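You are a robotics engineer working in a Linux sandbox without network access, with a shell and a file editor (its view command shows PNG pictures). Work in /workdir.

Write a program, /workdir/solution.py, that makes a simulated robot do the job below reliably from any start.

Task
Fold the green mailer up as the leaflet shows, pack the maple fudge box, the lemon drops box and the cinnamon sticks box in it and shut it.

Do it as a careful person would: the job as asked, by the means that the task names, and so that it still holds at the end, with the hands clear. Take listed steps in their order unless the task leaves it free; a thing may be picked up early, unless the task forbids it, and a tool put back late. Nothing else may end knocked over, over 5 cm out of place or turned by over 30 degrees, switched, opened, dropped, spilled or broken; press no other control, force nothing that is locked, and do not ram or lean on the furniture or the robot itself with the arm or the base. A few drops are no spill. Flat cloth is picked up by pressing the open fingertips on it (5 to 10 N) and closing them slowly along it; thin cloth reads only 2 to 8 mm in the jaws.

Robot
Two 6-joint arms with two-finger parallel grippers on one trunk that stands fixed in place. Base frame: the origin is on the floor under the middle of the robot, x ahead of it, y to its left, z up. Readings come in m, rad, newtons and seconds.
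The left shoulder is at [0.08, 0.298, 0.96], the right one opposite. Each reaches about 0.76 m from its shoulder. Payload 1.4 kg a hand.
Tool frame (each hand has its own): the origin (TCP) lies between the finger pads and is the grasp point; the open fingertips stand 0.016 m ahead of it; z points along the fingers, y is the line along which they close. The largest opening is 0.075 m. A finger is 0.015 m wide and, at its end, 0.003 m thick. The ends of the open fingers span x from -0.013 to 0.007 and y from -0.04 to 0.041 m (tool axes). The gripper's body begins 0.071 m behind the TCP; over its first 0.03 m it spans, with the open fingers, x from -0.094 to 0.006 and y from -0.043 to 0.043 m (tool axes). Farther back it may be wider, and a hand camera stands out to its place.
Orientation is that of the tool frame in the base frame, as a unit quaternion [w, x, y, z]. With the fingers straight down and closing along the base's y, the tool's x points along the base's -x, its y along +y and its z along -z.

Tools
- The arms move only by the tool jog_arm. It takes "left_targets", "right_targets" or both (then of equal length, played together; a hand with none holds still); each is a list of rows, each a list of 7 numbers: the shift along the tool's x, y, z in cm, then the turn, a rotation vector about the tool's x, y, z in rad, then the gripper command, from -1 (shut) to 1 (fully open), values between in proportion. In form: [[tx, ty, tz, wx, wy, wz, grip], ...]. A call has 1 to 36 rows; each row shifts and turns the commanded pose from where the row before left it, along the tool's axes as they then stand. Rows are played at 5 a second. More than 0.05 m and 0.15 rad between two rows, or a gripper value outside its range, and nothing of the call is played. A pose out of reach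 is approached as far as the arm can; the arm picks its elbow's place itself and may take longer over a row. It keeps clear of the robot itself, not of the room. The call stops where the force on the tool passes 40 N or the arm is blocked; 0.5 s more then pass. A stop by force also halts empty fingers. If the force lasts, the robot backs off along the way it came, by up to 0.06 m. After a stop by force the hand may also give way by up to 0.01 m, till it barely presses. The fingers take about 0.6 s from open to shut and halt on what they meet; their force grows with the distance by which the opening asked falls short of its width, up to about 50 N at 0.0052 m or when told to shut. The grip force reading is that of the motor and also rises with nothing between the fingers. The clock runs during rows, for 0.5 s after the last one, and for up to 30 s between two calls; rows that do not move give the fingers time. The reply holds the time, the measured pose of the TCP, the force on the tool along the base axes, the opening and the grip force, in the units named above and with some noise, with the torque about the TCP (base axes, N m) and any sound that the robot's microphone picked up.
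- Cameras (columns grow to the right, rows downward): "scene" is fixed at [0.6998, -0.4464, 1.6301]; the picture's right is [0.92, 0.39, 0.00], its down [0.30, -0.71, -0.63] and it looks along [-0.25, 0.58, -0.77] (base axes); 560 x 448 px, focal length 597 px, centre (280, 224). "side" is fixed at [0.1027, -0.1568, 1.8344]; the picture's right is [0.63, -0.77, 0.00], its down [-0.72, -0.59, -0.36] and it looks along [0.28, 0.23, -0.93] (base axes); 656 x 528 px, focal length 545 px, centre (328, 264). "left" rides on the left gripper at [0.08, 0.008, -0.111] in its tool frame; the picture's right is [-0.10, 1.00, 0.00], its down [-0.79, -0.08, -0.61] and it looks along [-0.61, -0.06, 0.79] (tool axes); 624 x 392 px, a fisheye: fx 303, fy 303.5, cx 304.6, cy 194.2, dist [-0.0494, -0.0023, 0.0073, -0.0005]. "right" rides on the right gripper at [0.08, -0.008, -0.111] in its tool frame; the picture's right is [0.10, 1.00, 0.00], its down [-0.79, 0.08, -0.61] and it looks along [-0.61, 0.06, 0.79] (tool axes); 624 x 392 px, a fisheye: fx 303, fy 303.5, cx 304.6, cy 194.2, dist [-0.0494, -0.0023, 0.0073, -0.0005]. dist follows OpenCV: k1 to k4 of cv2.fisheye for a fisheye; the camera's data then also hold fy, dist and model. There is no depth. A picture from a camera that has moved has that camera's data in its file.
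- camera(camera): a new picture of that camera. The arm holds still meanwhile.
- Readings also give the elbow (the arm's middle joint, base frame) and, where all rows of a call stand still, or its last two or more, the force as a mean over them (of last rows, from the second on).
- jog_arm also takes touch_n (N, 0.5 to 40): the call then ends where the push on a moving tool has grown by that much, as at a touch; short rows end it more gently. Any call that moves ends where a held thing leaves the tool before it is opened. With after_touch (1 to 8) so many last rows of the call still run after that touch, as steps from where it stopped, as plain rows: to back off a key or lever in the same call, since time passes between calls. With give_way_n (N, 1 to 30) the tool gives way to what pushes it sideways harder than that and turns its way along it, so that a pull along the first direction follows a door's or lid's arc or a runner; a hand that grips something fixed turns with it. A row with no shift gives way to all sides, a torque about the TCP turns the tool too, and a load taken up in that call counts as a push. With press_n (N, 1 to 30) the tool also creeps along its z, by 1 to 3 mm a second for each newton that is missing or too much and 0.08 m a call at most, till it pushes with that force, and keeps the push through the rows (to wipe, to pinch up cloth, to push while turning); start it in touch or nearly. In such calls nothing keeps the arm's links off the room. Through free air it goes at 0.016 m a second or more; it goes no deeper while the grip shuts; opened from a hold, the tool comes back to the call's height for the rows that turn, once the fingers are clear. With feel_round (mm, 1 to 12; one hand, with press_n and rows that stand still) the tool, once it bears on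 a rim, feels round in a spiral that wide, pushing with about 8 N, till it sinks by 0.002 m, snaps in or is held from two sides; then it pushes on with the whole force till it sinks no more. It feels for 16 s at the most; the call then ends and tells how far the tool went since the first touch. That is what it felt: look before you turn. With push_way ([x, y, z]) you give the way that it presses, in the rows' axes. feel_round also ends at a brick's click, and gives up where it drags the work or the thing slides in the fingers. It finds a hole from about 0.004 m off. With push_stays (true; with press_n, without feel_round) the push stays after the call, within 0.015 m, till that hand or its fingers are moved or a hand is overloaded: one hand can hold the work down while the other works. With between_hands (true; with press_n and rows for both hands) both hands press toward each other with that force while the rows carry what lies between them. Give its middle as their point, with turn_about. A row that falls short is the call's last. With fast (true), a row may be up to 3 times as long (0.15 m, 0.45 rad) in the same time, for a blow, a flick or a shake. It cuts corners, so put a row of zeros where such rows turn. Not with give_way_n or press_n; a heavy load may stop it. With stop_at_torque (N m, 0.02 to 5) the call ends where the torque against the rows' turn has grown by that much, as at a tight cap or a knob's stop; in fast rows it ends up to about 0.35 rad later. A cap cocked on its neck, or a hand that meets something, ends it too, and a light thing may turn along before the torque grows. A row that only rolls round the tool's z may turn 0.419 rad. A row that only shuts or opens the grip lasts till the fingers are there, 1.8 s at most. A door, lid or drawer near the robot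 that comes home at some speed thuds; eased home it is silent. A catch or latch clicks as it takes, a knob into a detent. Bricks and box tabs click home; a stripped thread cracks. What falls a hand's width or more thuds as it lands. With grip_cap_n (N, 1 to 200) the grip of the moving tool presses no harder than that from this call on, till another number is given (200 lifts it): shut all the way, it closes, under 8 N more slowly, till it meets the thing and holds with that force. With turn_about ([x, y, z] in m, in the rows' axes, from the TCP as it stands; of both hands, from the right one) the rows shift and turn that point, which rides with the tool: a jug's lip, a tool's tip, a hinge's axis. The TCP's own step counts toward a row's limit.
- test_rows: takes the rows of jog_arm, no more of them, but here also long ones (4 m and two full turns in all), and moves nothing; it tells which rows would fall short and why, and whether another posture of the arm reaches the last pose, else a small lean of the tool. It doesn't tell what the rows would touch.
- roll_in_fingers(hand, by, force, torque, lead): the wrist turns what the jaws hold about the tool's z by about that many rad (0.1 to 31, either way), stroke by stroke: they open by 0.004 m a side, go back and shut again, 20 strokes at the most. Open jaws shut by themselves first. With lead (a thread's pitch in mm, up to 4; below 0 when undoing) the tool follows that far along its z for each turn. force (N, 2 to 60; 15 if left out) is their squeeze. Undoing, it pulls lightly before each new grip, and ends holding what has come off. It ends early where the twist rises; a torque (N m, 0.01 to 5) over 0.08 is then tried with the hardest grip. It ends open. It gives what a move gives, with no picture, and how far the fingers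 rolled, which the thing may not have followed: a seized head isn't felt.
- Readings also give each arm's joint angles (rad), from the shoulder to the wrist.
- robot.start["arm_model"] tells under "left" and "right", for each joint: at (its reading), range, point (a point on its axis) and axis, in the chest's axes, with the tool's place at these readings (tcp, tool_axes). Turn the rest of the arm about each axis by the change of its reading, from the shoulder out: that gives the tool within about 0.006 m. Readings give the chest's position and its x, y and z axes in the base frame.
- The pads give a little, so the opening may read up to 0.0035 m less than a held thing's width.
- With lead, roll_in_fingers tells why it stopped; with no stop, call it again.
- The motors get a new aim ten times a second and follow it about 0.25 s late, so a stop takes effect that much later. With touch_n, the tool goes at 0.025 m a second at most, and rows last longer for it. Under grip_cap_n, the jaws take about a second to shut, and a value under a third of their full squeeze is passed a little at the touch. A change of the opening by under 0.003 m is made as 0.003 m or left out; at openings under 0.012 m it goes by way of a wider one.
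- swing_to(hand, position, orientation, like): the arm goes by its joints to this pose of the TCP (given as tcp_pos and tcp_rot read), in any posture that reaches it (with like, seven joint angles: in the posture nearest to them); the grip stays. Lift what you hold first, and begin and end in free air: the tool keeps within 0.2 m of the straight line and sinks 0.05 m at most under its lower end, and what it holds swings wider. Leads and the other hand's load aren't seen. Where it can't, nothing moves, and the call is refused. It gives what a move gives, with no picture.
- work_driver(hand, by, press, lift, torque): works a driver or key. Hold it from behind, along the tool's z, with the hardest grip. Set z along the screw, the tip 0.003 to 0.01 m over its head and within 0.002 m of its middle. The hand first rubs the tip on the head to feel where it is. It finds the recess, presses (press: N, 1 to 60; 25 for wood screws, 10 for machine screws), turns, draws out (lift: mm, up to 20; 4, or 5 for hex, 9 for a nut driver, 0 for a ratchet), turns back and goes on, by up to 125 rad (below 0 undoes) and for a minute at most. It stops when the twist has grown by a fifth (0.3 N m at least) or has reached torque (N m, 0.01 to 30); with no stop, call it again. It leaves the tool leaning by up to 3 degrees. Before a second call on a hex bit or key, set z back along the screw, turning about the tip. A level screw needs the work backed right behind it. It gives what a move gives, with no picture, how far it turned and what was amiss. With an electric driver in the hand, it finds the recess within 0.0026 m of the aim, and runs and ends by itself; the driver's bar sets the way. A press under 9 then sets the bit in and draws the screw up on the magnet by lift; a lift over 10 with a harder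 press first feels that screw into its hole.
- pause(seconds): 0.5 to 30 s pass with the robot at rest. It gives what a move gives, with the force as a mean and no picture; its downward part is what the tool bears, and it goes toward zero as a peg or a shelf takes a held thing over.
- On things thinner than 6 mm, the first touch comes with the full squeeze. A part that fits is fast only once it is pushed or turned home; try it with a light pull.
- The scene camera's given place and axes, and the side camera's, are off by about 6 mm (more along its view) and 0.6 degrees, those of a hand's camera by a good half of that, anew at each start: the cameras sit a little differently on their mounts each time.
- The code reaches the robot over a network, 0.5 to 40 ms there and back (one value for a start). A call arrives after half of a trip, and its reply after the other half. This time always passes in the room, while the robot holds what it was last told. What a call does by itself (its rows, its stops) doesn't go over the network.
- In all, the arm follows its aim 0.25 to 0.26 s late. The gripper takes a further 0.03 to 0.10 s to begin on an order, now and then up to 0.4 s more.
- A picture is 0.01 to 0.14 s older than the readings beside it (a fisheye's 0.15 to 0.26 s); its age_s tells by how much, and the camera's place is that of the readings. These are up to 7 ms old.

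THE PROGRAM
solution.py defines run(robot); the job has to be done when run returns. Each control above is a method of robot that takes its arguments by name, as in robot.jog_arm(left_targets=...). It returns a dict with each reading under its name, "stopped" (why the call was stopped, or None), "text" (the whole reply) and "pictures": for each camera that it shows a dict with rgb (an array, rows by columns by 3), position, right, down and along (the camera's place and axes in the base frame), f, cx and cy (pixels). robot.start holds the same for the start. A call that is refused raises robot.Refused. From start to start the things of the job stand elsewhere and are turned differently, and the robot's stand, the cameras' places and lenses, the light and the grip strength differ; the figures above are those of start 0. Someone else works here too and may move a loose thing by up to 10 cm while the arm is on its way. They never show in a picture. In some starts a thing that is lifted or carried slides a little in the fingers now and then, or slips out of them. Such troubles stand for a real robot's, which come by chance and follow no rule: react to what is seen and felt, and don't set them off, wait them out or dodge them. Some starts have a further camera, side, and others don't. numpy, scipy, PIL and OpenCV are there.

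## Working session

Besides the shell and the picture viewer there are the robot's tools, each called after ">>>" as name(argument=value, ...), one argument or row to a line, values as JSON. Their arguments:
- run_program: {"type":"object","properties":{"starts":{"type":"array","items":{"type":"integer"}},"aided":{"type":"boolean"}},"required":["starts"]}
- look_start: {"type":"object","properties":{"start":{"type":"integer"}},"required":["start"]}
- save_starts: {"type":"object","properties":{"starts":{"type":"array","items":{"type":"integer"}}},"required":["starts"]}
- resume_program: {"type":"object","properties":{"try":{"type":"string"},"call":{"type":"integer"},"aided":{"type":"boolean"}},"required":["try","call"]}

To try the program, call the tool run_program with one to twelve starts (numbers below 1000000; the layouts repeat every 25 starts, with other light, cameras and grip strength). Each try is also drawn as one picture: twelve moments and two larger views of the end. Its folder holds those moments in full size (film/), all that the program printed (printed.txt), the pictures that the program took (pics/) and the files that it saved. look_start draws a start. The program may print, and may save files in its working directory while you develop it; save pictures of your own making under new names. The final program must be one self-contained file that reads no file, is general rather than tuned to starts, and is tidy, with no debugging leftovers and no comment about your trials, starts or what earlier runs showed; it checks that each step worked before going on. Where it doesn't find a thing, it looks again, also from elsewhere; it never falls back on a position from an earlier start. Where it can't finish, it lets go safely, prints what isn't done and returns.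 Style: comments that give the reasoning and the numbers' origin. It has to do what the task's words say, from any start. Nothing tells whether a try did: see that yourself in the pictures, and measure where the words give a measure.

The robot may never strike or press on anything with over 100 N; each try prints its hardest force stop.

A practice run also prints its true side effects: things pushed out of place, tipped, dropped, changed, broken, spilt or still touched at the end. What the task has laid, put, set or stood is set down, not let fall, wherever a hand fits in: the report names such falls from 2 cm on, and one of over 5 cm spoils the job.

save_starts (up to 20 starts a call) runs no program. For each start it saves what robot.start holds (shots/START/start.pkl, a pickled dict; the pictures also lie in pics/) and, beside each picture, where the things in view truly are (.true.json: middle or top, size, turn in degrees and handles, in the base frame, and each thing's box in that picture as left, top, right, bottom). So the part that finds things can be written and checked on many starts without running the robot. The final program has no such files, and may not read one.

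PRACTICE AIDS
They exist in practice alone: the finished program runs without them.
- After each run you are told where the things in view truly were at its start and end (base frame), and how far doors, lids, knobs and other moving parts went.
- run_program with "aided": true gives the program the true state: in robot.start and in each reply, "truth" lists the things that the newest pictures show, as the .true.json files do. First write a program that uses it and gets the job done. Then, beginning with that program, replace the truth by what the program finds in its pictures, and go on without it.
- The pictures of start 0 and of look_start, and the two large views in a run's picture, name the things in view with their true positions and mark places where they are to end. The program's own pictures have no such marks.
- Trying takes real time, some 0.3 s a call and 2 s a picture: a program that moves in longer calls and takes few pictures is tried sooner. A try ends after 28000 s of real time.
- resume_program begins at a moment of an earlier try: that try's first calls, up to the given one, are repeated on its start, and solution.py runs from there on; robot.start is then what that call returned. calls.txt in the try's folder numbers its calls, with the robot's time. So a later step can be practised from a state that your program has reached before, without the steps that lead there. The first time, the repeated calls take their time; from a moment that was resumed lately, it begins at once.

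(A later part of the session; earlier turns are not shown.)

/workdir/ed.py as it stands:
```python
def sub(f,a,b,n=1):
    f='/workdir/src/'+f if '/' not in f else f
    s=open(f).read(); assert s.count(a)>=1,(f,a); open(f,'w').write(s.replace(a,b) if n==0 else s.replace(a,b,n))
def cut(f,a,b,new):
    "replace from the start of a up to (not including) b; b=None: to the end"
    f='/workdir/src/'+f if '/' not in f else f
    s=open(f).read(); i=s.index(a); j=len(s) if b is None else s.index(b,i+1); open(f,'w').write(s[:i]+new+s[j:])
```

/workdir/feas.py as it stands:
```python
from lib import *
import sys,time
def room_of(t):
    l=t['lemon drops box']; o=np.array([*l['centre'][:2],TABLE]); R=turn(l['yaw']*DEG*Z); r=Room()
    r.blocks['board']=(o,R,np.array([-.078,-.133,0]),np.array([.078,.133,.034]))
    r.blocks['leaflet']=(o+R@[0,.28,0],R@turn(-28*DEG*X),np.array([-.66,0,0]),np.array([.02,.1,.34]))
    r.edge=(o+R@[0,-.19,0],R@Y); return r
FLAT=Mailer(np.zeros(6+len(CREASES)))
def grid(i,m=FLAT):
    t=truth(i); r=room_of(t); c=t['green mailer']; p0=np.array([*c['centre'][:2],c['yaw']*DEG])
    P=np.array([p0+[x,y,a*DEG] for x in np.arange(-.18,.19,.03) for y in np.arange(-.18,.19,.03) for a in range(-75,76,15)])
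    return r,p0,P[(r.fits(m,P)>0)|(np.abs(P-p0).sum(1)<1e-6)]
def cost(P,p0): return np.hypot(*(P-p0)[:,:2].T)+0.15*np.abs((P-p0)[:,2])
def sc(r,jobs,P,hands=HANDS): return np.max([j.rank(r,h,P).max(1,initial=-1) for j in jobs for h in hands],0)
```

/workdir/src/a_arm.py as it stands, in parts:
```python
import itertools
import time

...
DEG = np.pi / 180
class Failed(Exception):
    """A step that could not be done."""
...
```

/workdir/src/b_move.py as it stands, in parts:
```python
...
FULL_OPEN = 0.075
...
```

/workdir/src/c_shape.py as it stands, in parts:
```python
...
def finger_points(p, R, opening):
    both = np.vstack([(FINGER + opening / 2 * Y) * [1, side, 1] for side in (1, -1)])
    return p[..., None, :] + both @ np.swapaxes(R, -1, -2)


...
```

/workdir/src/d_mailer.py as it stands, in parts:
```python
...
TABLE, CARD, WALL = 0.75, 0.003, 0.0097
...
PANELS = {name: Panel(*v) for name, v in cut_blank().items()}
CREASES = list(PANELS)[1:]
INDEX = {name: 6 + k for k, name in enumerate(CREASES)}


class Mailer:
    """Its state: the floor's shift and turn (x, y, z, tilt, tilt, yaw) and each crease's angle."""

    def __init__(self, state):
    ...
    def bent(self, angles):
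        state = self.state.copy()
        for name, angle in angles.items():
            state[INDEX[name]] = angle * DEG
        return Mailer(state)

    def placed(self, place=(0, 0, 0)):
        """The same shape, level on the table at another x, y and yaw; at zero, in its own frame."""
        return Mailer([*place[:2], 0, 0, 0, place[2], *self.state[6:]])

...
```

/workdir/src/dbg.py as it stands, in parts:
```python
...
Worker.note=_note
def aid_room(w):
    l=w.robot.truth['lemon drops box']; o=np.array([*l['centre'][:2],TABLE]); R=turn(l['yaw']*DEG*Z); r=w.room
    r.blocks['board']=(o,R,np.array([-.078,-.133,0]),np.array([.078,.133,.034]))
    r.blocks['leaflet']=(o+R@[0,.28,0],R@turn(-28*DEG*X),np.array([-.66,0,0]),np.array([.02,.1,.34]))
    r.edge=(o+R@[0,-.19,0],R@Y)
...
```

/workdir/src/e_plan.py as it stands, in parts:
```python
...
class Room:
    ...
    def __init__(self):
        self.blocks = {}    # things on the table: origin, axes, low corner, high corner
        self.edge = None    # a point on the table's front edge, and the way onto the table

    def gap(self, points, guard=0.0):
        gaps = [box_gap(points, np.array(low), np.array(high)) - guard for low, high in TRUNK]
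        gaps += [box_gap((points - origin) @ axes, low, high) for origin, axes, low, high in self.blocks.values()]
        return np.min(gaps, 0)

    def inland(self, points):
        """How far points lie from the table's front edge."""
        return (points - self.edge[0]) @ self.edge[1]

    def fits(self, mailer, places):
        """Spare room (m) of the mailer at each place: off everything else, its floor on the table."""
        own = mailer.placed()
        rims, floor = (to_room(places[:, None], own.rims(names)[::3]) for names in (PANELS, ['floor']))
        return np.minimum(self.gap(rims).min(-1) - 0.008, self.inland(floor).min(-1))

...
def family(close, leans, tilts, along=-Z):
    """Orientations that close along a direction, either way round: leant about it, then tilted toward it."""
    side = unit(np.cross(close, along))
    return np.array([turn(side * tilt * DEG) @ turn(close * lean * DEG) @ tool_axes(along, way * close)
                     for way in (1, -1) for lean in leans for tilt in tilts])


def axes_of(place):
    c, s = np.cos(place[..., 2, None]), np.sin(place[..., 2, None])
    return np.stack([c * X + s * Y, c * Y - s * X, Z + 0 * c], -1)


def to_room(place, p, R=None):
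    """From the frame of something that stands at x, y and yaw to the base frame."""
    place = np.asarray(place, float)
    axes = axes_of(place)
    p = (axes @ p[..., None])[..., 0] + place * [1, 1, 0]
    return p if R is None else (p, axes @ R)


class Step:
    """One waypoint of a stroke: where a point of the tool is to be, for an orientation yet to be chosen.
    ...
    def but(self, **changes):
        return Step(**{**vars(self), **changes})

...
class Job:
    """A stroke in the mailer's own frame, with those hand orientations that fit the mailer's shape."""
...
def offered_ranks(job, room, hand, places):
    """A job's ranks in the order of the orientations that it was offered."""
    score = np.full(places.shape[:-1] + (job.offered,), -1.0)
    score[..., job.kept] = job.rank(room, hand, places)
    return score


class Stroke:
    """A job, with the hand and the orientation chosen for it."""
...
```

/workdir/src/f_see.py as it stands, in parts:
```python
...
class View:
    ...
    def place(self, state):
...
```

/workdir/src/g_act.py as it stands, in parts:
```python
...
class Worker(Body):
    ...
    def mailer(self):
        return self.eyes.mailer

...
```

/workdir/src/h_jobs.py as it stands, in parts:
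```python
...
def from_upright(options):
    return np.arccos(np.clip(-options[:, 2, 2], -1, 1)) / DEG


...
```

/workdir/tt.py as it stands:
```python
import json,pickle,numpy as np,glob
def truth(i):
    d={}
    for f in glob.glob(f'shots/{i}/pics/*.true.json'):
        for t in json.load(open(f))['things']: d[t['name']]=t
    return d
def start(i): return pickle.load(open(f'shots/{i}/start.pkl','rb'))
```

```bash
cd /workdir; ls runs/050_start8 runs/050_start8/pics | head -40; cat src/f_see.py
```

```text
runs/050_start8:
calls.txt
ck_earsR.pkl
ck_tray.pkl
film
film.png
log.pkl
pics
printed.txt
solution.py

runs/050_start8/pics:
449_left.json
449_left.png
460_right.json
460_right.png
506_right.json
506_right.png
537_right.json
537_right.png
601_scene.json
601_scene.png


# ------------------------------------------------------------------ seeing
# One Kalman filter holds the mailer's state, each arm's joint errors (a lasting part,
# and a passing part that changes with the posture) and each camera's seat on its mount.
CAMERAS = ('left', 'right', 'scene', 'side')
MAILER = slice(0, 6 + len(CREASES))
LASTING = {hand: slice(MAILER.stop + 12 * k, MAILER.stop + 12 * k + 6) for k, hand in enumerate(HANDS)}
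PASSING = {hand: slice(s.stop, s.stop + 6) for hand, s in LASTING.items()}
MOUNT = {name: slice(MAILER.stop + 24 + 6 * k, MAILER.stop + 30 + 6 * k) for k, name in enumerate(CAMERAS)}
PASSING_SIZE = np.array([4, 6, 8, 9, 6, 8]) / 1000
LENS = np.array([0.0805, 0.008, -0.111])
# The fingers' outline as their own camera sees it (mm; y from the pad's face).
FINGER_OUTLINE = np.array([[6, 11.0, -19], [6, 7.9, -10], [5.5, 2.5, 16], [5.5, 0, 16], [-5, 0, 16], [-22.3, 0, -4], [-28, 0, -12]]) / 1000
SUBTREE = {name: [name] for name in PANELS}
for _name in CREASES[::-1]:
    SUBTREE[PANELS[_name].parent] += SUBTREE[_name]


class View:
    """A picture, and the camera's pose as the filter corrects it."""

    def __init__(self, name, picture, arms):
        self.name, self.data = name, picture
        self.rgb = gaussian_filter(picture['rgb'].astype(np.float32), (0.7, 0.7, 0))
        r, g, b = np.moveaxis(self.rgb, -1, 0)
        self.light = (r + g + b) / 3
        self.excess = g - (r + b) / 2
        self.green = (g - r) / (self.light + 15)    # card about 0.5, grey 0, wood below 0
        self.read = arms[name].seat if name in HANDS else camera_pose(picture)
        self.arms = {hand: (arm.q_read - arm.slack(), arm.width) for hand, arm in arms.items()}

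    def place(self, state):
        self.joints = {hand: q + state[LASTING[hand]] + state[PASSING[hand]] for hand, (q, _) in self.arms.items()}
        p, R = self.read
        if self.name in HANDS:
            self.tool = forward(self.name, self.joints[self.name])
            p, R = self.tool[0] + self.tool[1] @ p, self.tool[1] @ R
        mount = state[MOUNT[self.name]]
        self.eye, self.axes = p + R @ mount[:3], R @ turn(mount[3:])

    def project(self, points):
        d = self.data
        x, y, z = np.moveaxis((points - self.eye) @ self.axes, -1, 0)
        if 'dist' not in d:
            z = np.maximum(z, 1e-3)
            return np.stack([d['cx'] + d['f'] * x / z, d['cy'] + d['f'] * y / z], -1)
        r = np.maximum(np.hypot(x, y), 1e-9)
        a = np.minimum(np.arctan2(r, z), 1.5)
        s = a * np.polyval([*d['dist'][::-1], 1], a * a) / r
        return np.stack([d['cx'] + d['f'] * x * s, d['cy'] + d['fy'] * y * s], -1)

    def rays(self, pixels):
        d = self.data
        u = (pixels - [d['cx'], d['cy']]) / [d['f'], d.get('fy', d['f'])]
        r = np.maximum(np.linalg.norm(u, axis=-1, keepdims=True), 1e-9)
        a = np.arctan(r)
        if 'dist' in d:
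            for _ in range(6):
                a = r / np.polyval([*d['dist'][::-1], 1], a * a)
        return np.concatenate([u / r * np.sin(a), np.cos(a)], -1) @ self.axes.T

    def sample(self, image, pixels):
        return map_coordinates(image, [pixels[..., 1], pixels[..., 0]], order=1, mode='nearest')

    def shows(self, points, pad=0.006):
        """Which points are in the picture and not behind the robot."""
        pixels = self.project(points)
        rows, columns = self.light.shape
        far = np.linalg.norm(points - self.eye, axis=-1)
        rays = (points - self.eye) / far[..., None]
        seen = np.all((pixels > 4) & (pixels < [columns - 5, rows - 5]), -1) & (rays @ self.axes[:, 2] > 0.5)
        for hand, q in self.joints.items():
            opening = self.arms[hand][1]
            if hand == self.name:
                p, R = self.tool[:2]
                mask = np.zeros((rows, columns), np.uint8)
                plate = np.array([[x, y, z] for x in (0.008, -0.094) for y in (-0.062, 0.062) for z in (-0.056, -0.097)])
                for part in (*np.split(finger_points(p, R, opening), 2), p + plate @ R.T):
                    cv2.fillConvexPoly(mask, cv2.convexHull(self.project(part).astype(np.int32)), 1)
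                mask[mask[:, columns // 2].argmax() if opening > 0.03 else rows * 5 // 6:] = 1
                seen &= self.sample(cv2.dilate(mask, np.ones((13, 13), np.uint8)), pixels) == 0
            else:
                centres, radii = arm_bulk(hand, q, opening)
                along = np.clip(rays @ (centres - self.eye).T, 0, far[..., None])
                seen &= np.all(np.linalg.norm(self.eye + along[..., None] * rays[..., None, :] - centres, axis=-1) > radii + pad, -1)
        for low, high in TRUNK:
            a, b = (np.array(low) - self.eye) / rays, (np.array(high) + pad - self.eye) / rays
            enter, leave = np.minimum(a, b).max(-1), np.maximum(a, b).min(-1)
            seen &= ~((enter < leave) & (enter < far) & (leave > 0))
        return seen

    def hits(self, mailer, pixels):
        """The nearest panel along each pixel's ray (-1 for none), and how far off it is."""
        rays = self.rays(pixels)
        which, far = np.full(rays.shape[:-1], -1), np.full(rays.shape[:-1], 9.0)
        for k, (name, panel) in enumerate(PANELS.items()):
            R, t = mailer.frames[name]
            eye, way = (self.eye - t) @ R, rays @ R
            for z in (-CARD / 2, CARD / 2):
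                s = (z - eye[2]) / (way[..., 2] + 1e-12)
                hit = (s > 0) & (s < far) & (panel.outside(eye + s[..., None] * way) < 1e-4)
                which[hit], far[hit] = k, s[hit]
        return which, far

    def camera_motion(self, points):
        """How points seem to move, for each entry of the filter that moves this camera."""
        moves = np.zeros((len(points), MOUNT['side'].stop, 3))
        moves[:, MOUNT[self.name]] = -np.concatenate([self.axes.T + 0 * points[:, None], np.cross(self.axes.T, (points - self.eye)[:, None])], 1)
        if self.name in HANDS:
            moves[:, LASTING[self.name]] = moves[:, PASSING[self.name]] = -np.cross(self.tool[3], points[:, None] - self.tool[2])
        return moves

    def slope(self, points, normals):
        """Pixels along each normal for a metre along each base axis."""
        return dot((self.project(points[:, None] + 1e-4 * np.eye(3)) - self.project(points)[:, None]) / 1e-4, normals[:, None])

    def normals(self, points, along, outward):
        pixels = self.project(points)
        t = unit(self.project(points + 1e-4 * along) - pixels + 1e-12)
        n = np.c_[t[:, 1], -t[:, 0]]
        return pixels, n * np.sign(dot(self.project(points + 1e-4 * outward) - pixels, n) + 1e-15)[:, None]


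def rim_samples():
    rows = []
    for k, panel in enumerate(PANELS.values()):
        for j, (a, e, n) in enumerate(zip(panel.corners, panel.edges, panel.normals)):
            count = int(np.linalg.norm(e) / 0.005)
            rows += [[k, 10 * k + j, *(a + e * (i + 0.5) / count), *unit(e), *n] for i in range(count) if count > 1]
    rows = np.array(rows)
    notch = (np.abs(rows[:, 2]) < 0.014) & (rows[:, 3] < -0.12)
    tabs = (np.abs(rows[:, 2]) > 0.24) & (np.abs(np.abs(rows[:, 3]) - 0.03) < 0.014)
    return rows[~notch & ~tabs]


RIM = rim_samples()


class Edges:
    """The mailer's edges that a view should show, each with its line of search."""

    def __init__(self, view, mailer):
        panel = RIM[:, 0].astype(int)
        R, t = (np.array([mailer.frames[name][k] for name in PANELS])[panel] for k in (0, 1))
        points, along, outward = (np.einsum('nij,nj->ni', R, RIM[:, k:k + 3]) for k in (2, 5, 8))
        points += t
        pixels, normals = view.normals(points, along, outward)
        # of the card's two faces, the one that lies farther out in the picture makes the outline
        thick = R[:, :, 2] * CARD / 2
        points += thick * np.sign(dot(view.project(points + thick) - pixels, normals))[:, None]
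        pixels = view.project(points)
        far = np.linalg.norm(points - view.eye, axis=1)
        (inside, near), (outside, beyond) = (view.hits(mailer, pixels + d * normals) for d in (-1.5, 2.5))
        free = (outside < 0) & (view.hits(mailer, pixels + 6 * normals)[0] < 0)
        keep = view.shows(points) & (inside >= 0) & (near > far - 0.012) & free
        self.points, self.pixels, self.normals, self.far = points[keep], pixels[keep], normals[keep], far[keep]
        self.panel, self.edge, self.free = panel[keep], RIM[keep, 1].astype(int), free[keep]
        moves = view.camera_motion(self.points)
        moves[:, :3], moves[:, 3:6] = np.eye(3), np.cross(np.eye(3), (self.points - mailer.frames['floor'][1])[:, None])
        names = np.array(list(PANELS))[self.panel]
        for name in CREASES:
            R, t = mailer.frames[name]
            moved = np.isin(names, SUBTREE[name])
            moves[moved, INDEX[name]] = np.cross(mailer.hinge(name), self.points[moved] - t - R @ PANELS[name].crease)
        self.slopes = np.einsum('nij,nj->ni', moves, view.slope(self.points, self.normals))


def find_steps(view, image, pixels, normals, reach):
    """Along each normal, the likeliest step from card to something else: its offset, and whether there is one."""
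    s = np.arange(-reach.max(initial=0) // 1 - 3, reach.max(initial=0) + 3.6, 0.5)
    line = pixels[:, None] + normals[:, None] * s[:, None]
    green, excess = view.sample(image, line), view.sample(view.excess, line)
    rows, columns = view.light.shape
    inside = np.all((line > 1) & (line < [columns - 2, rows - 2]), -1)
    mid, before, after = s[4:-4], green[:, :-8], green[:, 8:]
    drop = np.clip(before, -0.3, 0.35) - np.clip(after, -0.3, 0.35)
    fall = excess[:, 3:-5] - excess[:, 5:-3]
    peak = (fall >= np.roll(fall, 1, 1)) & (fall >= np.roll(fall, -1, 1)) & inside[:, :-8] & inside[:, 8:]
    score = drop * peak * (before > 0.12) * (after < 0.55 * before) * (np.abs(mid) <= reach[:, None]) * (drop > 0.15)
    k = np.clip((score * np.exp(-(mid / reach[:, None]) ** 2)).argmax(1), 1, len(mid) - 2)
    n = np.arange(len(k))
    a, b, c = fall[n, k - 1], fall[n, k], fall[n, k + 1]
    return mid[k] + np.clip(0.25 * (c - a) / np.maximum(2 * b - a - c, 1e-6), -0.5, 0.5), score[n, k] > 0


class Tracker:
    def __init__(self, arms):
        self.arms = arms
        size = np.zeros(MOUNT['side'].stop)
        size[MAILER] = [0.02, 0.02, 0.0003, 0.001, 0.001, 0.1] + [0.002] * len(CREASES)
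        for name in CAMERAS:    # the task's figures for the mounts; for the joints, its 2 to 6 degrees
            size[MOUNT[name]] = np.array([0.006, 0.006, 0.009, 0.0105, 0.0105, 0.0105]) * (0.6 if name in HANDS else 1)
        for hand in HANDS:
            size[LASTING[hand]], size[PASSING[hand]] = [0.02, 0.03, 0.04, 0.04, 0.04, 0.04], PASSING_SIZE
        self.state, self.spread = np.zeros(len(size)), np.diag(size ** 2)
        self.posture = {hand: arms[hand].q_read for hand in HANDS}

    @property
    def mailer(self):
        return Mailer(self.state[MAILER])

    def sigma(self, name):
        return np.sqrt(self.spread[INDEX[name], INDEX[name]]) / DEG

    def reset(self, index, value, size):
        self.state[index] = value
        self.spread[index] = self.spread[:, index] = 0
        self.spread[index, index] = size ** 2

    def expect(self, angles, size):
        for name, angle in angles.items():
            self.reset(INDEX[name], angle * DEG, size * DEG)

    def loosen(self, shift, angle):
        """The mailer may have slid by so many metres and turned by so many degrees."""
        for k, size in ((0, shift), (1, shift), (5, angle * DEG)):
            self.spread[k, k] += size ** 2

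    def follow_arms(self):
        for hand, arm in self.arms.items():
            moved = np.abs(arm.q_read - self.posture[hand])
            keep = np.exp(-np.minimum(moved, 0.02) * 10 - moved.sum() / 2)
            s = PASSING[hand]
            self.state[s] *= keep
            self.spread[s] *= keep[:, None]
            self.spread[:, s] *= keep
            self.spread[s, s] += np.diag((1 - keep ** 2) * PASSING_SIZE ** 2)
            self.posture[hand], arm.error = arm.q_read, self.state[LASTING[hand]] + self.state[s]

    def solve(self, state, slopes, offsets, sigmas, groups, scale):
        """One robust Gauss-Newton step. Samples along one edge share their errors, so they count as three."""
        share = np.minimum(1, 3 / np.bincount(groups)[groups]) / sigmas ** 2
        wanted = offsets + slopes @ (state - self.state)
        prior, left = np.linalg.inv(self.spread), offsets
        for k in range(6):
            weight = share / (1 + (left / np.maximum(scale / 1.5 ** k, sigmas)) ** 2) ** 2
            spread = np.linalg.inv(prior + slopes.T * weight @ slopes)
            change = spread @ (slopes.T @ (weight * wanted))
            left = wanted - slopes @ change
        return self.state + change, spread, left

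    def fit(self, views, state=None, rounds=7):
        """Fits the model's edges to the pictures. Gives state, spread and, by panel, the edge samples expected and found."""
        state, spread = self.state if state is None else state, self.spread
        for k in range(rounds):
            parts = []
            for n, view in enumerate(views):
                view.place(state)
                e = Edges(view, Mailer(state[MAILER]))
                pixel = view.data['f'] / e.far / 1000    # pixels to a millimetre
                doubt = np.sqrt(np.maximum(dot(e.slopes @ (spread + self.spread / 4 ** k), e.slopes), 0))
                reach = np.clip(2.5 * doubt + 2 + pixel, 3, 40)
                offsets, found = find_steps(view, view.green, e.pixels, e.normals, reach)
                parts.append((e.slopes, offsets, np.hypot(0.4, 0.45 * pixel), e.edge + 200 * n, reach, found, e.panel))
            slopes, offsets, sigmas, groups, reach, found, panel = map(np.concatenate, zip(*parts))
            good = found.copy()
            if found.any():
                state, spread, left = self.solve(state, slopes[found], offsets[found], sigmas[found], groups[found], reach[found])
                good[found] = np.abs(left) < 3 * sigmas[found]
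                self.left = np.median(np.abs(left))
        return state, spread, np.bincount(panel, minlength=len(PANELS)), np.bincount(panel[good], minlength=len(PANELS))

    def accept(self, state, spread):
        self.state, self.spread = state, (spread + spread.T) / 2
        self.follow_arms()

    def fit_fingers(self, view):
        """Finds a hand camera's seat from its own open fingertips, seen against the card."""
        state, opening = self.state, view.arms[view.name][1]
        # the dark fingers mirror some green, so here the plain excess of green tells card from finger
        card = 0.35 * view.excess / max(10, np.percentile(view.excess[120:240, 180:440], 75))
        t = np.linspace(0.1, 0.9, 6)[:, None]
        local = np.vstack([a + (b - a) * t for a, b in zip(FINGER_OUTLINE, FINGER_OUTLINE[1:])])
        along = np.repeat(np.diff(FINGER_OUTLINE, axis=0), len(t), 0)
        local, along, inward = (np.vstack([v * [1, s, 1] for s in (1, -1)]) for v in
                                (local + opening / 2 * Y, along, [0, 0.005, -0.02] - local))
        groups, shift = np.arange(len(local)) // len(t), np.zeros((len(local), 2))
        for k, reach in enumerate((4, 4, 3, 3)):
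            view.place(state)
            p, R = view.tool[:2]
            points = p + local @ R.T
            pixels, normals = view.normals(points, along @ R.T, inward @ R.T)
            if k == 0:
                tries = np.stack(np.meshgrid(np.arange(-32, 33), np.arange(-26, 27)), -1).reshape(-1, 1, 2)
                fit = np.clip(view.sample(card, pixels + tries - 2 * normals) - view.sample(card, pixels + tries + 2 * normals), -0.3, 0.3)
                shift = np.vstack([np.broadcast_to(tries[half.sum(1).argmax()], (half.shape[1], 2)) for half in np.split(fit, 2, 1)])
            offsets, found = find_steps(view, card, pixels + shift, normals, np.full(len(local), float(reach)))
            offsets, shift = offsets + dot(shift, normals), 0 * shift
            if min(half.mean() for half in np.split(found, 2)) < 0.5:
                return False
            slopes = np.einsum('nij,nj->ni', view.camera_motion(points), view.slope(points, normals))
            slopes[:, :MOUNT['left'].start] = 0
            state, spread, left = self.solve(state, slopes[found], offsets[found], np.full(found.sum(), 0.9), groups[found], np.full(found.sum(), 60.0 if k == 0 else 4.0))
        self.finger_left = np.array([np.mean(left[groups[found] == g]) if np.any(groups[found] == g) else np.nan for g in range(12)])
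        if np.median(np.abs(left)) > 1:
            return False
        self.accept(state, spread)
        return True
```

View /workdir/runs/050_start8/pics/601_scene.png

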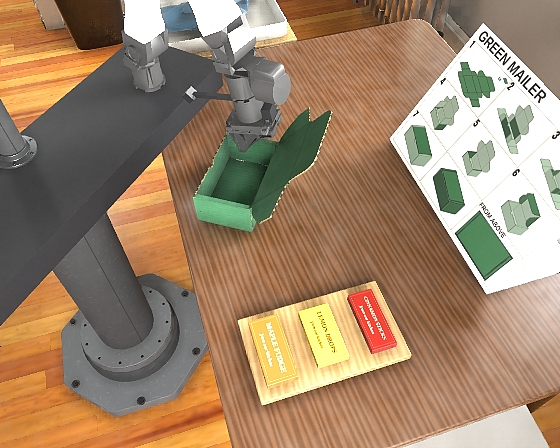

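```bash
cd /workdir; python -c "
from tt import *
t=truth(8)
for k,v in t.items():
    if 'mailer ' not in k: print(k,{a:b for a,b in v.items() if a not in('name','box')})
"
```

```text
green mailer {'centre': [0.401, 0.186, 0.751], 'size': [0.186, 0.113, 0.003], 'yaw': -44.0, 'tilt': 0, 'foot_top_z': [0.75, 0.753]}
maple fudge box {'centre': [0.581, -0.098, 0.774], 'size': [0.115, 0.052, 0.016], 'yaw': -45.0, 'tilt': 0, 'foot_top_z': [0.766, 0.782]}
lemon drops box {'centre': [0.643, -0.035, 0.774], 'size': [0.1, 0.054, 0.016], 'yaw': -45.0, 'tilt': 0, 'foot_top_z': [0.766, 0.782]}
cinnamon sticks box {'centre': [0.706, 0.027, 0.774], 'size': [0.108, 0.045, 0.016], 'yaw': -45.0, 'tilt': 0, 'foot_top_z': [0.766, 0.782]}
```

```bash
cd /workdir; cat ed.py; cat > src/i_pack.py <<'EOF'


# ----------------------------------------------------------------- packing
# The three boxes, in the task's order (length, width, m). They only fit as a stack.
BOXES = {'maple fudge': (0.115, 0.052), 'lemon drops': (0.100, 0.054), 'cinnamon sticks': (0.108, 0.045)}
BOX_HEIGHT = 0.016
STACK_AT = np.array([0, -0.002, 0])    # a little to the front, so that the hand clears the lid
GRIP_HEIGHT = 0.006    # of the fingertips over a box's underside; any lower, and the hand meets the mailer's walls


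def box_grips():
    """Grips across a box's width, as orientations, tool points (the middle of its underside) and costs."""
    options, along = family(Y, range(-60, 61, 5), [0]), np.array([0, -12, 12, -22, 22, -32, 32]) / 1000
    options, along = np.repeat(options, len(along), 0), np.tile(along, len(options))
    lowest = finger_points(0 * options[:, 0], options, 0)[..., 2].min(-1)
    tcp = along[:, None] * X + (GRIP_HEIGHT - lowest)[:, None] * Z
    return options, -np.einsum('nji,nj->ni', options, tcp), 0.1 * np.abs(along) + 0.00004 * from_upright(options)


GRIPS = box_grips()


class Box:
    def __init__(self, name):
        self.name, (self.length, self.width) = name, BOXES[name]
        self.place, self.bottom = None, None
        self.half = np.array([self.length, self.width, 0]) / 2
        self.points = np.array([self.half * [x, y, 0] + z * Z for x in (-1, -0.5, 0, 0.5, 1) for y in (-1, 1) for z in (0, BOX_HEIGHT)])

    def block(self):
        return np.r_[self.place[:2], self.bottom], axes_of(self.place), -self.half, self.half + BOX_HEIGHT * Z


def set_job(bottom):
    """Taking a box from a level top, or putting it there."""
    low = Step(bottom * Z, FULL_OPEN, None, ('table',))
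    return Job([low.but(point=low.point + 0.05 * Z), low], *GRIPS)


def stack_job(m, box, level):
    low = Step(STACK_AT + (TABLE + CARD + level * BOX_HEIGHT) * Z, box.width + 0.006 + 0.004 * level, m, ('front', 'back', 'floor', 'table'))
    return Job([low.but(point=STACK_AT + (TABLE + 0.095) * Z), low.but(point=STACK_AT + (TABLE + 0.06) * Z), low], *GRIPS)


def grip_stroke(job, hand, grip, score, place):
    return Stroke(job, hand, np.flatnonzero(job.kept == grip)[0], score, place)


def plan_transfer(room, mailer, box, level):
    """Strokes that take a box and put it down: in the mailer if one grip suits both ends, else where such a grip can take it again."""
    fetch, stack, table = set_job(box.bottom), stack_job(mailer.placed(), box, level), set_job(TABLE)
    ends, around = np.array([box.place, box.place + np.pi * Z]), room.with_mailer(mailer)
    fetching = {hand: offered_ranks(fetch, around, hand, ends) for hand in HANDS}
    stacking = {hand: offered_ranks(stack, room, hand, mailer.place) for hand in HANDS}
    score, hand, end, grip = max((both.max(), hand, *np.unravel_index(both.argmax(), both.shape))
                                 for hand in HANDS for both in [np.minimum(fetching[hand], stacking[hand])])
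    if score > -0.002:
        return grip_stroke(fetch, hand, grip, score, ends[end]), grip_stroke(stack, hand, grip, score, mailer.place), True
    best = (-1, None, None)
    for spot in around.free_spots(box):
        both = np.array([spot, spot + np.pi * Z])
        there = {hand: offered_ranks(table, around, hand, both) for hand in HANDS}
        again = max(np.minimum(there[hand], stacking[hand] + 0.005).max() for hand in HANDS)
        for hand in HANDS:
            scores = np.minimum(fetching[hand][:, None], np.minimum(there[hand], again))
            if scores.max() > best[0]:
                end, way, grip = np.unravel_index(scores.argmax(), scores.shape)
                best = (scores.max(), grip_stroke(fetch, hand, grip, scores.max(), ends[end]), grip_stroke(table, hand, grip, scores.max(), both[way]))
        if best[0] > min(0.002, max(ranks.max() for ranks in fetching.values()) - 0.001):
            break
    if best[1] is None:
        raise Failed(f'the {box.name} box is out of reach')
    return best[1], best[2], False
EOF
python - <<'EOF'
from ed import *
sub('e_plan.py',"""        self.edge = None    # a point on the table's front edge, and the way onto the table
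""","""        self.edge = None    # a point on the table's front edge, and the way onto the table
        self.cleared = None    # where the flat blank lay at first: nothing else stands there

    def with_mailer(self, mailer):
        room, rims = copy.copy(self), mailer.placed().rims() - TABLE * Z
        room.blocks = {**self.blocks, 'mailer': (mailer.origin, mailer.axes, rims.min(0), rims.max(0))}
        return room

    def free_spots(self, box):
        \"\"\"Places on the table where a box can be put aside, the nearest to it first.\"\"\"
        grid = np.array(list(itertools.product(np.arange(-0.21, 0.22, 0.03), np.arange(-0.12, 0.28, 0.03), [0])))
        spots = np.array([[x, y, yaw * DEG] for x, y, _ in to_room(self.cleared, grid) for yaw in range(-90, 90, 30)])
        points = to_room(spots[:, None], box.points + TABLE * Z)
        spots = spots[(self.gap(points).min(1) > 0.03) & (self.inland(points).min(1) > 0.02)]
        return spots[np.argsort(np.linalg.norm(spots[:, :2] - box.place[:2], axis=1), kind='stable')]
""")
sub('a_arm.py',"import itertools\n","import copy\nimport itertools\n")
sub('dbg.py',"np.array([.078,.133,.034]))","np.array([.078,.133,.016]))\n    for n in BOXES: r.blocks[n]=true_box(w.robot.truth,n).block()")
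sub('dbg.py',"def aid_room(w):","""def true_box(tr,n):
    b=Box(n); t=tr[n+' box']; b.place=np.array([*t['centre'][:2],t['yaw']*DEG]); b.bottom=t['centre'][2]-0.008; return b
def aid_room(w):""")
EOF
sed -i 's/np.array(\[.078,.133,.034\]))/np.array([.078,.133,.016]))\n    for n in BOXES: r.blocks[n]=true_box(t,n).block()\n    c=t["green mailer"]; r.cleared=np.array([*c["centre"][:2],c["yaw"]*DEG])/' feas.py
cat > t1.py <<'EOF'
from feas import *
TRAY=FLAT.bent({'front':88,'back':88,'lid':-38,**{f'{p} {s}':90 for p in('front ear','back ear','outer','top','inner') for s in 'LR'}})
for i in map(int,sys.argv[1:]):
    t=truth(i); r=room_of(t); P={4:(.39,0,-80),11:(.39,0,-80),9:(.34,.12,-80)}.get(i,(.35,.2,-80)); m=TRAY.placed((*P[:2],P[2]*DEG)); out=[]; t0=time.time()
    for lv,n in enumerate(BOXES):
        b=true_box(t,n); r.blocks.pop(n); s=f'{n[:3]}{b.place[:2].round(2)}'
        for k in range(3):
            try: A,B,done=plan_transfer(r,m,b,lv)
            except Failed as e: s+=' FAIL'; break
            s+=f' {A.hand[0]}{from_upright(A.R[None])[0]:.0f}/{A.score*1000:.0f}'
            if done: break
            b.place,b.bottom=B.place,TABLE; s+=f'@{B.place[:2].round(2)}'
        out.append(s)
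    print(i,' | '.join(out),round(time.time()-t0),flush=True)
EOF
timeout 500 python t1.py 8 23 4 9 11 0 1 2
```

```text
def sub(f,a,b,n=1):
    f='/workdir/src/'+f if '/' not in f else f
    s=open(f).read(); assert s.count(a)>=1,(f,a); open(f,'w').write(s.replace(a,b) if n==0 else s.replace(a,b,n))
def cut(f,a,b,new):
    "replace from the start of a up to (not including) b; b=None: to the end"
    f='/workdir/src/'+f if '/' not in f else f
    s=open(f).read(); i=s.index(a); j=len(s) if b is None else s.index(b,i+1); open(f,'w').write(s[:i]+new+s[j:])
8 map[0.58 -0.1] l40/3@[0.61 0.23] l20/-1 | lem[0.64 -0.04] FAIL | cin[0.71 0.03] FAIL 2
23 map[0.55 -0.13] r15/5@[0.44 -0.04] l5/5 | lem[0.61 -0.07] l40/0 | cin[0.67 -0.01] FAIL 2
4 map[0.34 -0.53] r5/5 | lem[0.43 -0.53] r0/6 | cin[0.52 -0.53] r0/6 1
9 map[0.24 -0.38] r10/4 | lem[0.33 -0.38] r10/6 | cin[0.42 -0.38] r10/6 2
11 map[0.34 -0.53] r5/5 | lem[0.43 -0.53] r0/6 | cin[0.52 -0.53] r0/6 2
0 map[0.55 -0.06] l35/5@[0.6 0.29] l20/2 | lem[0.61 0] FAIL | cin[0.67 0.06] l40/-1 2
1 map[0.55 -0.13] r5/6@[0.43 -0.03] l5/5 | lem[0.61 -0.07] l40/0 | cin[0.67 -0.01] FAIL 2
2 map[0.44 -0.1] l15/2 | lem[0.5 -0.04] l25/1 | cin[0.56 0.03] FAIL 2
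```

```bash
cd /workdir; cat > t2.py <<'EOF'
from feas import *
TRAY=FLAT.bent({'front':88,'back':88,'lid':-38,**{f'{p} {s}':90 for p in('front ear','back ear','outer','top','inner') for s in 'LR'}})
L=from_upright(GRIPS[0]); AL=np.tile([0,-12,12,-22,22,-32,32],len(L)//7); CAM=GRIPS[0][:,2,0]
for i in map(int,sys.argv[1:]):
    t=truth(i); r=room_of(t); P={4:(.39,0,-80),11:(.39,0,-80),9:(.34,.12,-80)}.get(i,(.35,.2,-80)); m=TRAY.placed((*P[:2],P[2]*DEG))
    for lv,n in enumerate(BOXES):
        b=true_box(t,n); r.blocks.pop(n); ends=np.array([b.place,b.place+np.pi*Z]); J=set_job(b.bottom); S=stack_job(m.placed(),b,lv)
        for h in HANDS:
            f0=offered_ranks(J,r,h,ends).max(0); f=offered_ranks(J,r.with_mailer(m),h,ends).max(0); s=offered_ranks(S,r,h,m.place)
            d=lambda f:sorted({int(round(l))*(1 if c>=0 else -1) for l,c in zip(L[f>-1],CAM[f>-1])})
            print(i,n[:3],h[0],'fetch',d(f0),'| w/m',d(f),'| stack',d(s))
EOF
python t2.py 8 2
```

```text
8 map l fetch [-55, -50, -45, -40, -35] | w/m [-50, -45, -40, -35] | stack [-20, -15, -10, -5, 0]
8 map r fetch [-55, -50, -45, -40, -35, -30, 10, 15, 20, 25, 30, 35, 40, 45, 50, 55, 60] | w/m [-55, -50, -45, -40, -35, -30, 10, 15, 20, 25, 30, 35, 40, 45, 50, 55, 60] | stack []
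8 lem l fetch [-55, -50, -45, -40] | w/m [] | stack [-45, -40, -35, -30, -25, -20, -15, -10, -5, 0, 5, 10]
8 lem r fetch [] | w/m [] | stack [-45, -40, -35, -30, -25]
8 cin l fetch [-55, -50] | w/m [] | stack [-60, -55, -50, -45, -40, -35, -30, -25, -20, -15, -10, -5, 0, 5, 10, 15, 20]
8 cin r fetch [] | w/m [] | stack [-60, -55, -50, -45, -40, -35, -30, -25]
2 map l fetch [-55, -50, -45, -40, -35, -30, -25, -20, -15, -10] | w/m [-50, -45, -40, -35, -30, -25, -20, -15, -10] | stack [-20, -15, -10, -5, 0]
2 map r fetch [-55, -50, -45, -40, -35, -30, -25, -20, -15, -10, -5, 0, 5, 10, 15, 20, 25, 30, 35, 40, 45, 50, 55, 60] | w/m [-55, -50, -45, -40, -35, -30, -25, -20, -15, -10, -5, 0, 5, 10, 15, 20, 25, 30, 35, 40] | stack []
2 lem l fetch [-55, -50, -45, -40, -35, -30, -25, -20, -15] | w/m [-40, -35, -30, -25] | stack [-45, -40, -35, -30, -25, -20, -15, -10, -5, 0, 5, 10]
2 lem r fetch [-55, -50, -45, -40, -35, -30, -25, -20, -15, -10, -5, 0, 5, 10, 15, 20, 25, 30, 35, 40, 45, 50, 55, 60] | w/m [-40, -35, -30, -25, -20, -15, -10, -5, 0, 5, 10] | stack [-45, -40, -35, -30, -25]
2 cin l fetch [-55, -50, -45, -40, -35, -30, -25, -20] | w/m [] | stack [-60, -55, -50, -45, -40, -35, -30, -25, -20, -15, -10, -5, 0, 5, 10, 15, 20]
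2 cin r fetch [] | w/m [] | stack [-60, -55, -50, -45, -40, -35, -30, -25]
```

```bash
cd /workdir; python - <<'EOF'
from ed import *
cut('e_plan.py',"    def with_mailer","    def free_spots",'''    def with_mailer(self, mailer):
        """The room with the folded-up tray and each panel of its lid as further blocks."""
        room = copy.copy(self)
        room.blocks = {**self.blocks, 'tray': (mailer.origin, mailer.axes, -TRAY * [1, 1, 0], TRAY)}
        for name in SUBTREE['lid']:
            (R, t), corners = mailer.frames[name], PANELS[name].corners
            room.blocks[name] = t, R, corners.min(0) - 0.004, corners.max(0) + 0.004
        return room

''')
cut('f_see.py',"SUBTREE = {","\n\nclass View","")
sub('d_mailer.py',"INDEX = {name: 6 + k for k, name in enumerate(CREASES)}\n","""INDEX = {name: 6 + k for k, name in enumerate(CREASES)}
SUBTREE = {name: [name] for name in PANELS}    # each panel with all that hangs on it
for _name in CREASES[::-1]:
    SUBTREE[PANELS[_name].parent] += SUBTREE[_name]
TRAY = np.array([0.096, 0.06, 0.075])    # half length, half width and height with the walls up
""")
EOF
python t2.py 8 2 | grep ' l '; timeout 500 python t1.py 8 23 0 1 2 3 5 6 7 10 12 13 14 15 16 17 18 19 20 21 22 24
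```

```text
8 map l fetch [-55, -50, -45, -40, -35] | w/m [-55, -50, -45, -40, -35] | stack [-20, -15, -10, -5, 0]
8 lem l fetch [-55, -50, -45, -40] | w/m [-55, -50, -45, -40] | stack [-45, -40, -35, -30, -25, -20, -15, -10, -5, 0, 5, 10]
8 cin l fetch [-55, -50] | w/m [] | stack [-60, -55, -50, -45, -40, -35, -30, -25, -20, -15, -10, -5, 0, 5, 10, 15, 20]
2 map l fetch [-55, -50, -45, -40, -35, -30, -25, -20, -15, -10] | w/m [-55, -50, -45, -40, -35, -30, -25, -20, -15, -10] | stack [-20, -15, -10, -5, 0]
2 lem l fetch [-55, -50, -45, -40, -35, -30, -25, -20, -15] | w/m [-55, -50, -45, -40, -35, -30, -25, -20, -15] | stack [-45, -40, -35, -30, -25, -20, -15, -10, -5, 0, 5, 10]
2 cin l fetch [-55, -50, -45, -40, -35, -30, -25, -20] | w/m [] | stack [-60, -55, -50, -45, -40, -35, -30, -25, -20, -15, -10, -5, 0, 5, 10, 15, 20]
8 map[0.58 -0.1] r35/5@[0.47 0] l5/3 | lem[0.64 -0.04] l40/-1 | cin[0.71 0.03] FAIL 2
23 map[0.55 -0.13] r5/6@[0.44 -0.04] l5/5 | lem[0.61 -0.07] l40/0 | cin[0.67 -0.01] l50/3 2
0 map[0.55 -0.06] l35/3@[0.58 0.27] l5/5 | lem[0.61 0] l40/0 | cin[0.67 0.06] l40/2 6
1 map[0.55 -0.13] r15/5@[0.43 -0.03] l5/5 | lem[0.61 -0.07] l40/0 | cin[0.67 -0.01] l50/3 2
2 map[0.44 -0.1] l15/2 | lem[0.5 -0.04] l20/5 | cin[0.56 0.03] FAIL 2
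3 map[0.51 -0.1] r15/5@[0.39 0] l0/5 | lem[0.57 -0.04] l45/1@[0.41 0.02] l20/7 | cin[0.64 0.03] l40/4 3
5 map[0.51 -0.17] r25/5@[0.43 -0.03] l5/5 | lem[0.57 -0.11] r30/5 | cin[0.64 -0.04] l50/4 2
6 map[0.58 -0.1] r20/5@[0.45 0.02] l5/5 | lem[0.64 -0.04] l40/-1 | cin[0.71 0.03] FAIL 2
7 map[0.58 -0.03] l45/1@[0.6 0.3] l20/2 | lem[0.64 0.04] l35/1 | cin[0.71 0.1] FAIL 9
10 map[0.55 -0.13] r35/5@[0.4 0.01] l5/5 | lem[0.61 -0.07] l40/0 | cin[0.67 -0.01] l50/3 2
12 map[0.58 -0.1] l45/3@[0.43 0.03] l20/-2 | lem[0.64 -0.04] l40/-1 | cin[0.71 0.03] FAIL 2
13 map[0.48 -0.13] l40/4@[0.42 0.02] l15/-0 | lem[0.54 -0.07] r30/5 | cin[0.6 -0.01] l45/3 2
14 map[0.55 -0.13] l45/3@[0.42 0.03] l20/-1 | lem[0.61 -0.07] l40/0 | cin[0.67 -0.01] l50/3 3
15 map[0.51 -0.1] l40/4@[0.34 0.38] l20/0 | lem[0.57 -0.04] l40/1@[0.34 0.38] l25/8 | cin[0.64 0.03] l40/4 26
16 map[0.55 -0.06] l35/5@[0.58 0.22] l0/5 | lem[0.61 0] l40/0 | cin[0.67 0.06] l40/2 4
17 map[0.58 -0.1] l45/4@[0.58 0.29] l10/3 | lem[0.64 -0.04] l40/-1 | cin[0.71 0.03] FAIL 11
18 map[0.51 -0.17] r5/6@[0.39 -0.03] l5/5 | lem[0.57 -0.11] r30/5 | cin[0.64 -0.04] l50/4 2
19 map[0.48 -0.13] r5/6@[0.36 -0.01] l5/5 | lem[0.54 -0.07] r30/5 | cin[0.6 -0.01] l45/3 2
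20 map[0.51 -0.17] l45/4@[0.46 0] l5/5 | lem[0.57 -0.11] r30/5 | cin[0.64 -0.04] l50/4 2
21 map[0.55 -0.06] l35/5@[0.59 0.28] l10/3 | lem[0.61 0] l40/0 | cin[0.67 0.06] l40/2 6
22 map[0.55 -0.13] l45/4@[0.34 0.39] l20/2 | lem[0.61 -0.07] l40/0 | cin[0.67 -0.01] l50/3 18
24 map[0.55 -0.13] r0/6@[0.45 0.02] l5/5 | lem[0.61 -0.07] l40/0 | cin[0.67 -0.01] l50/3 2
```

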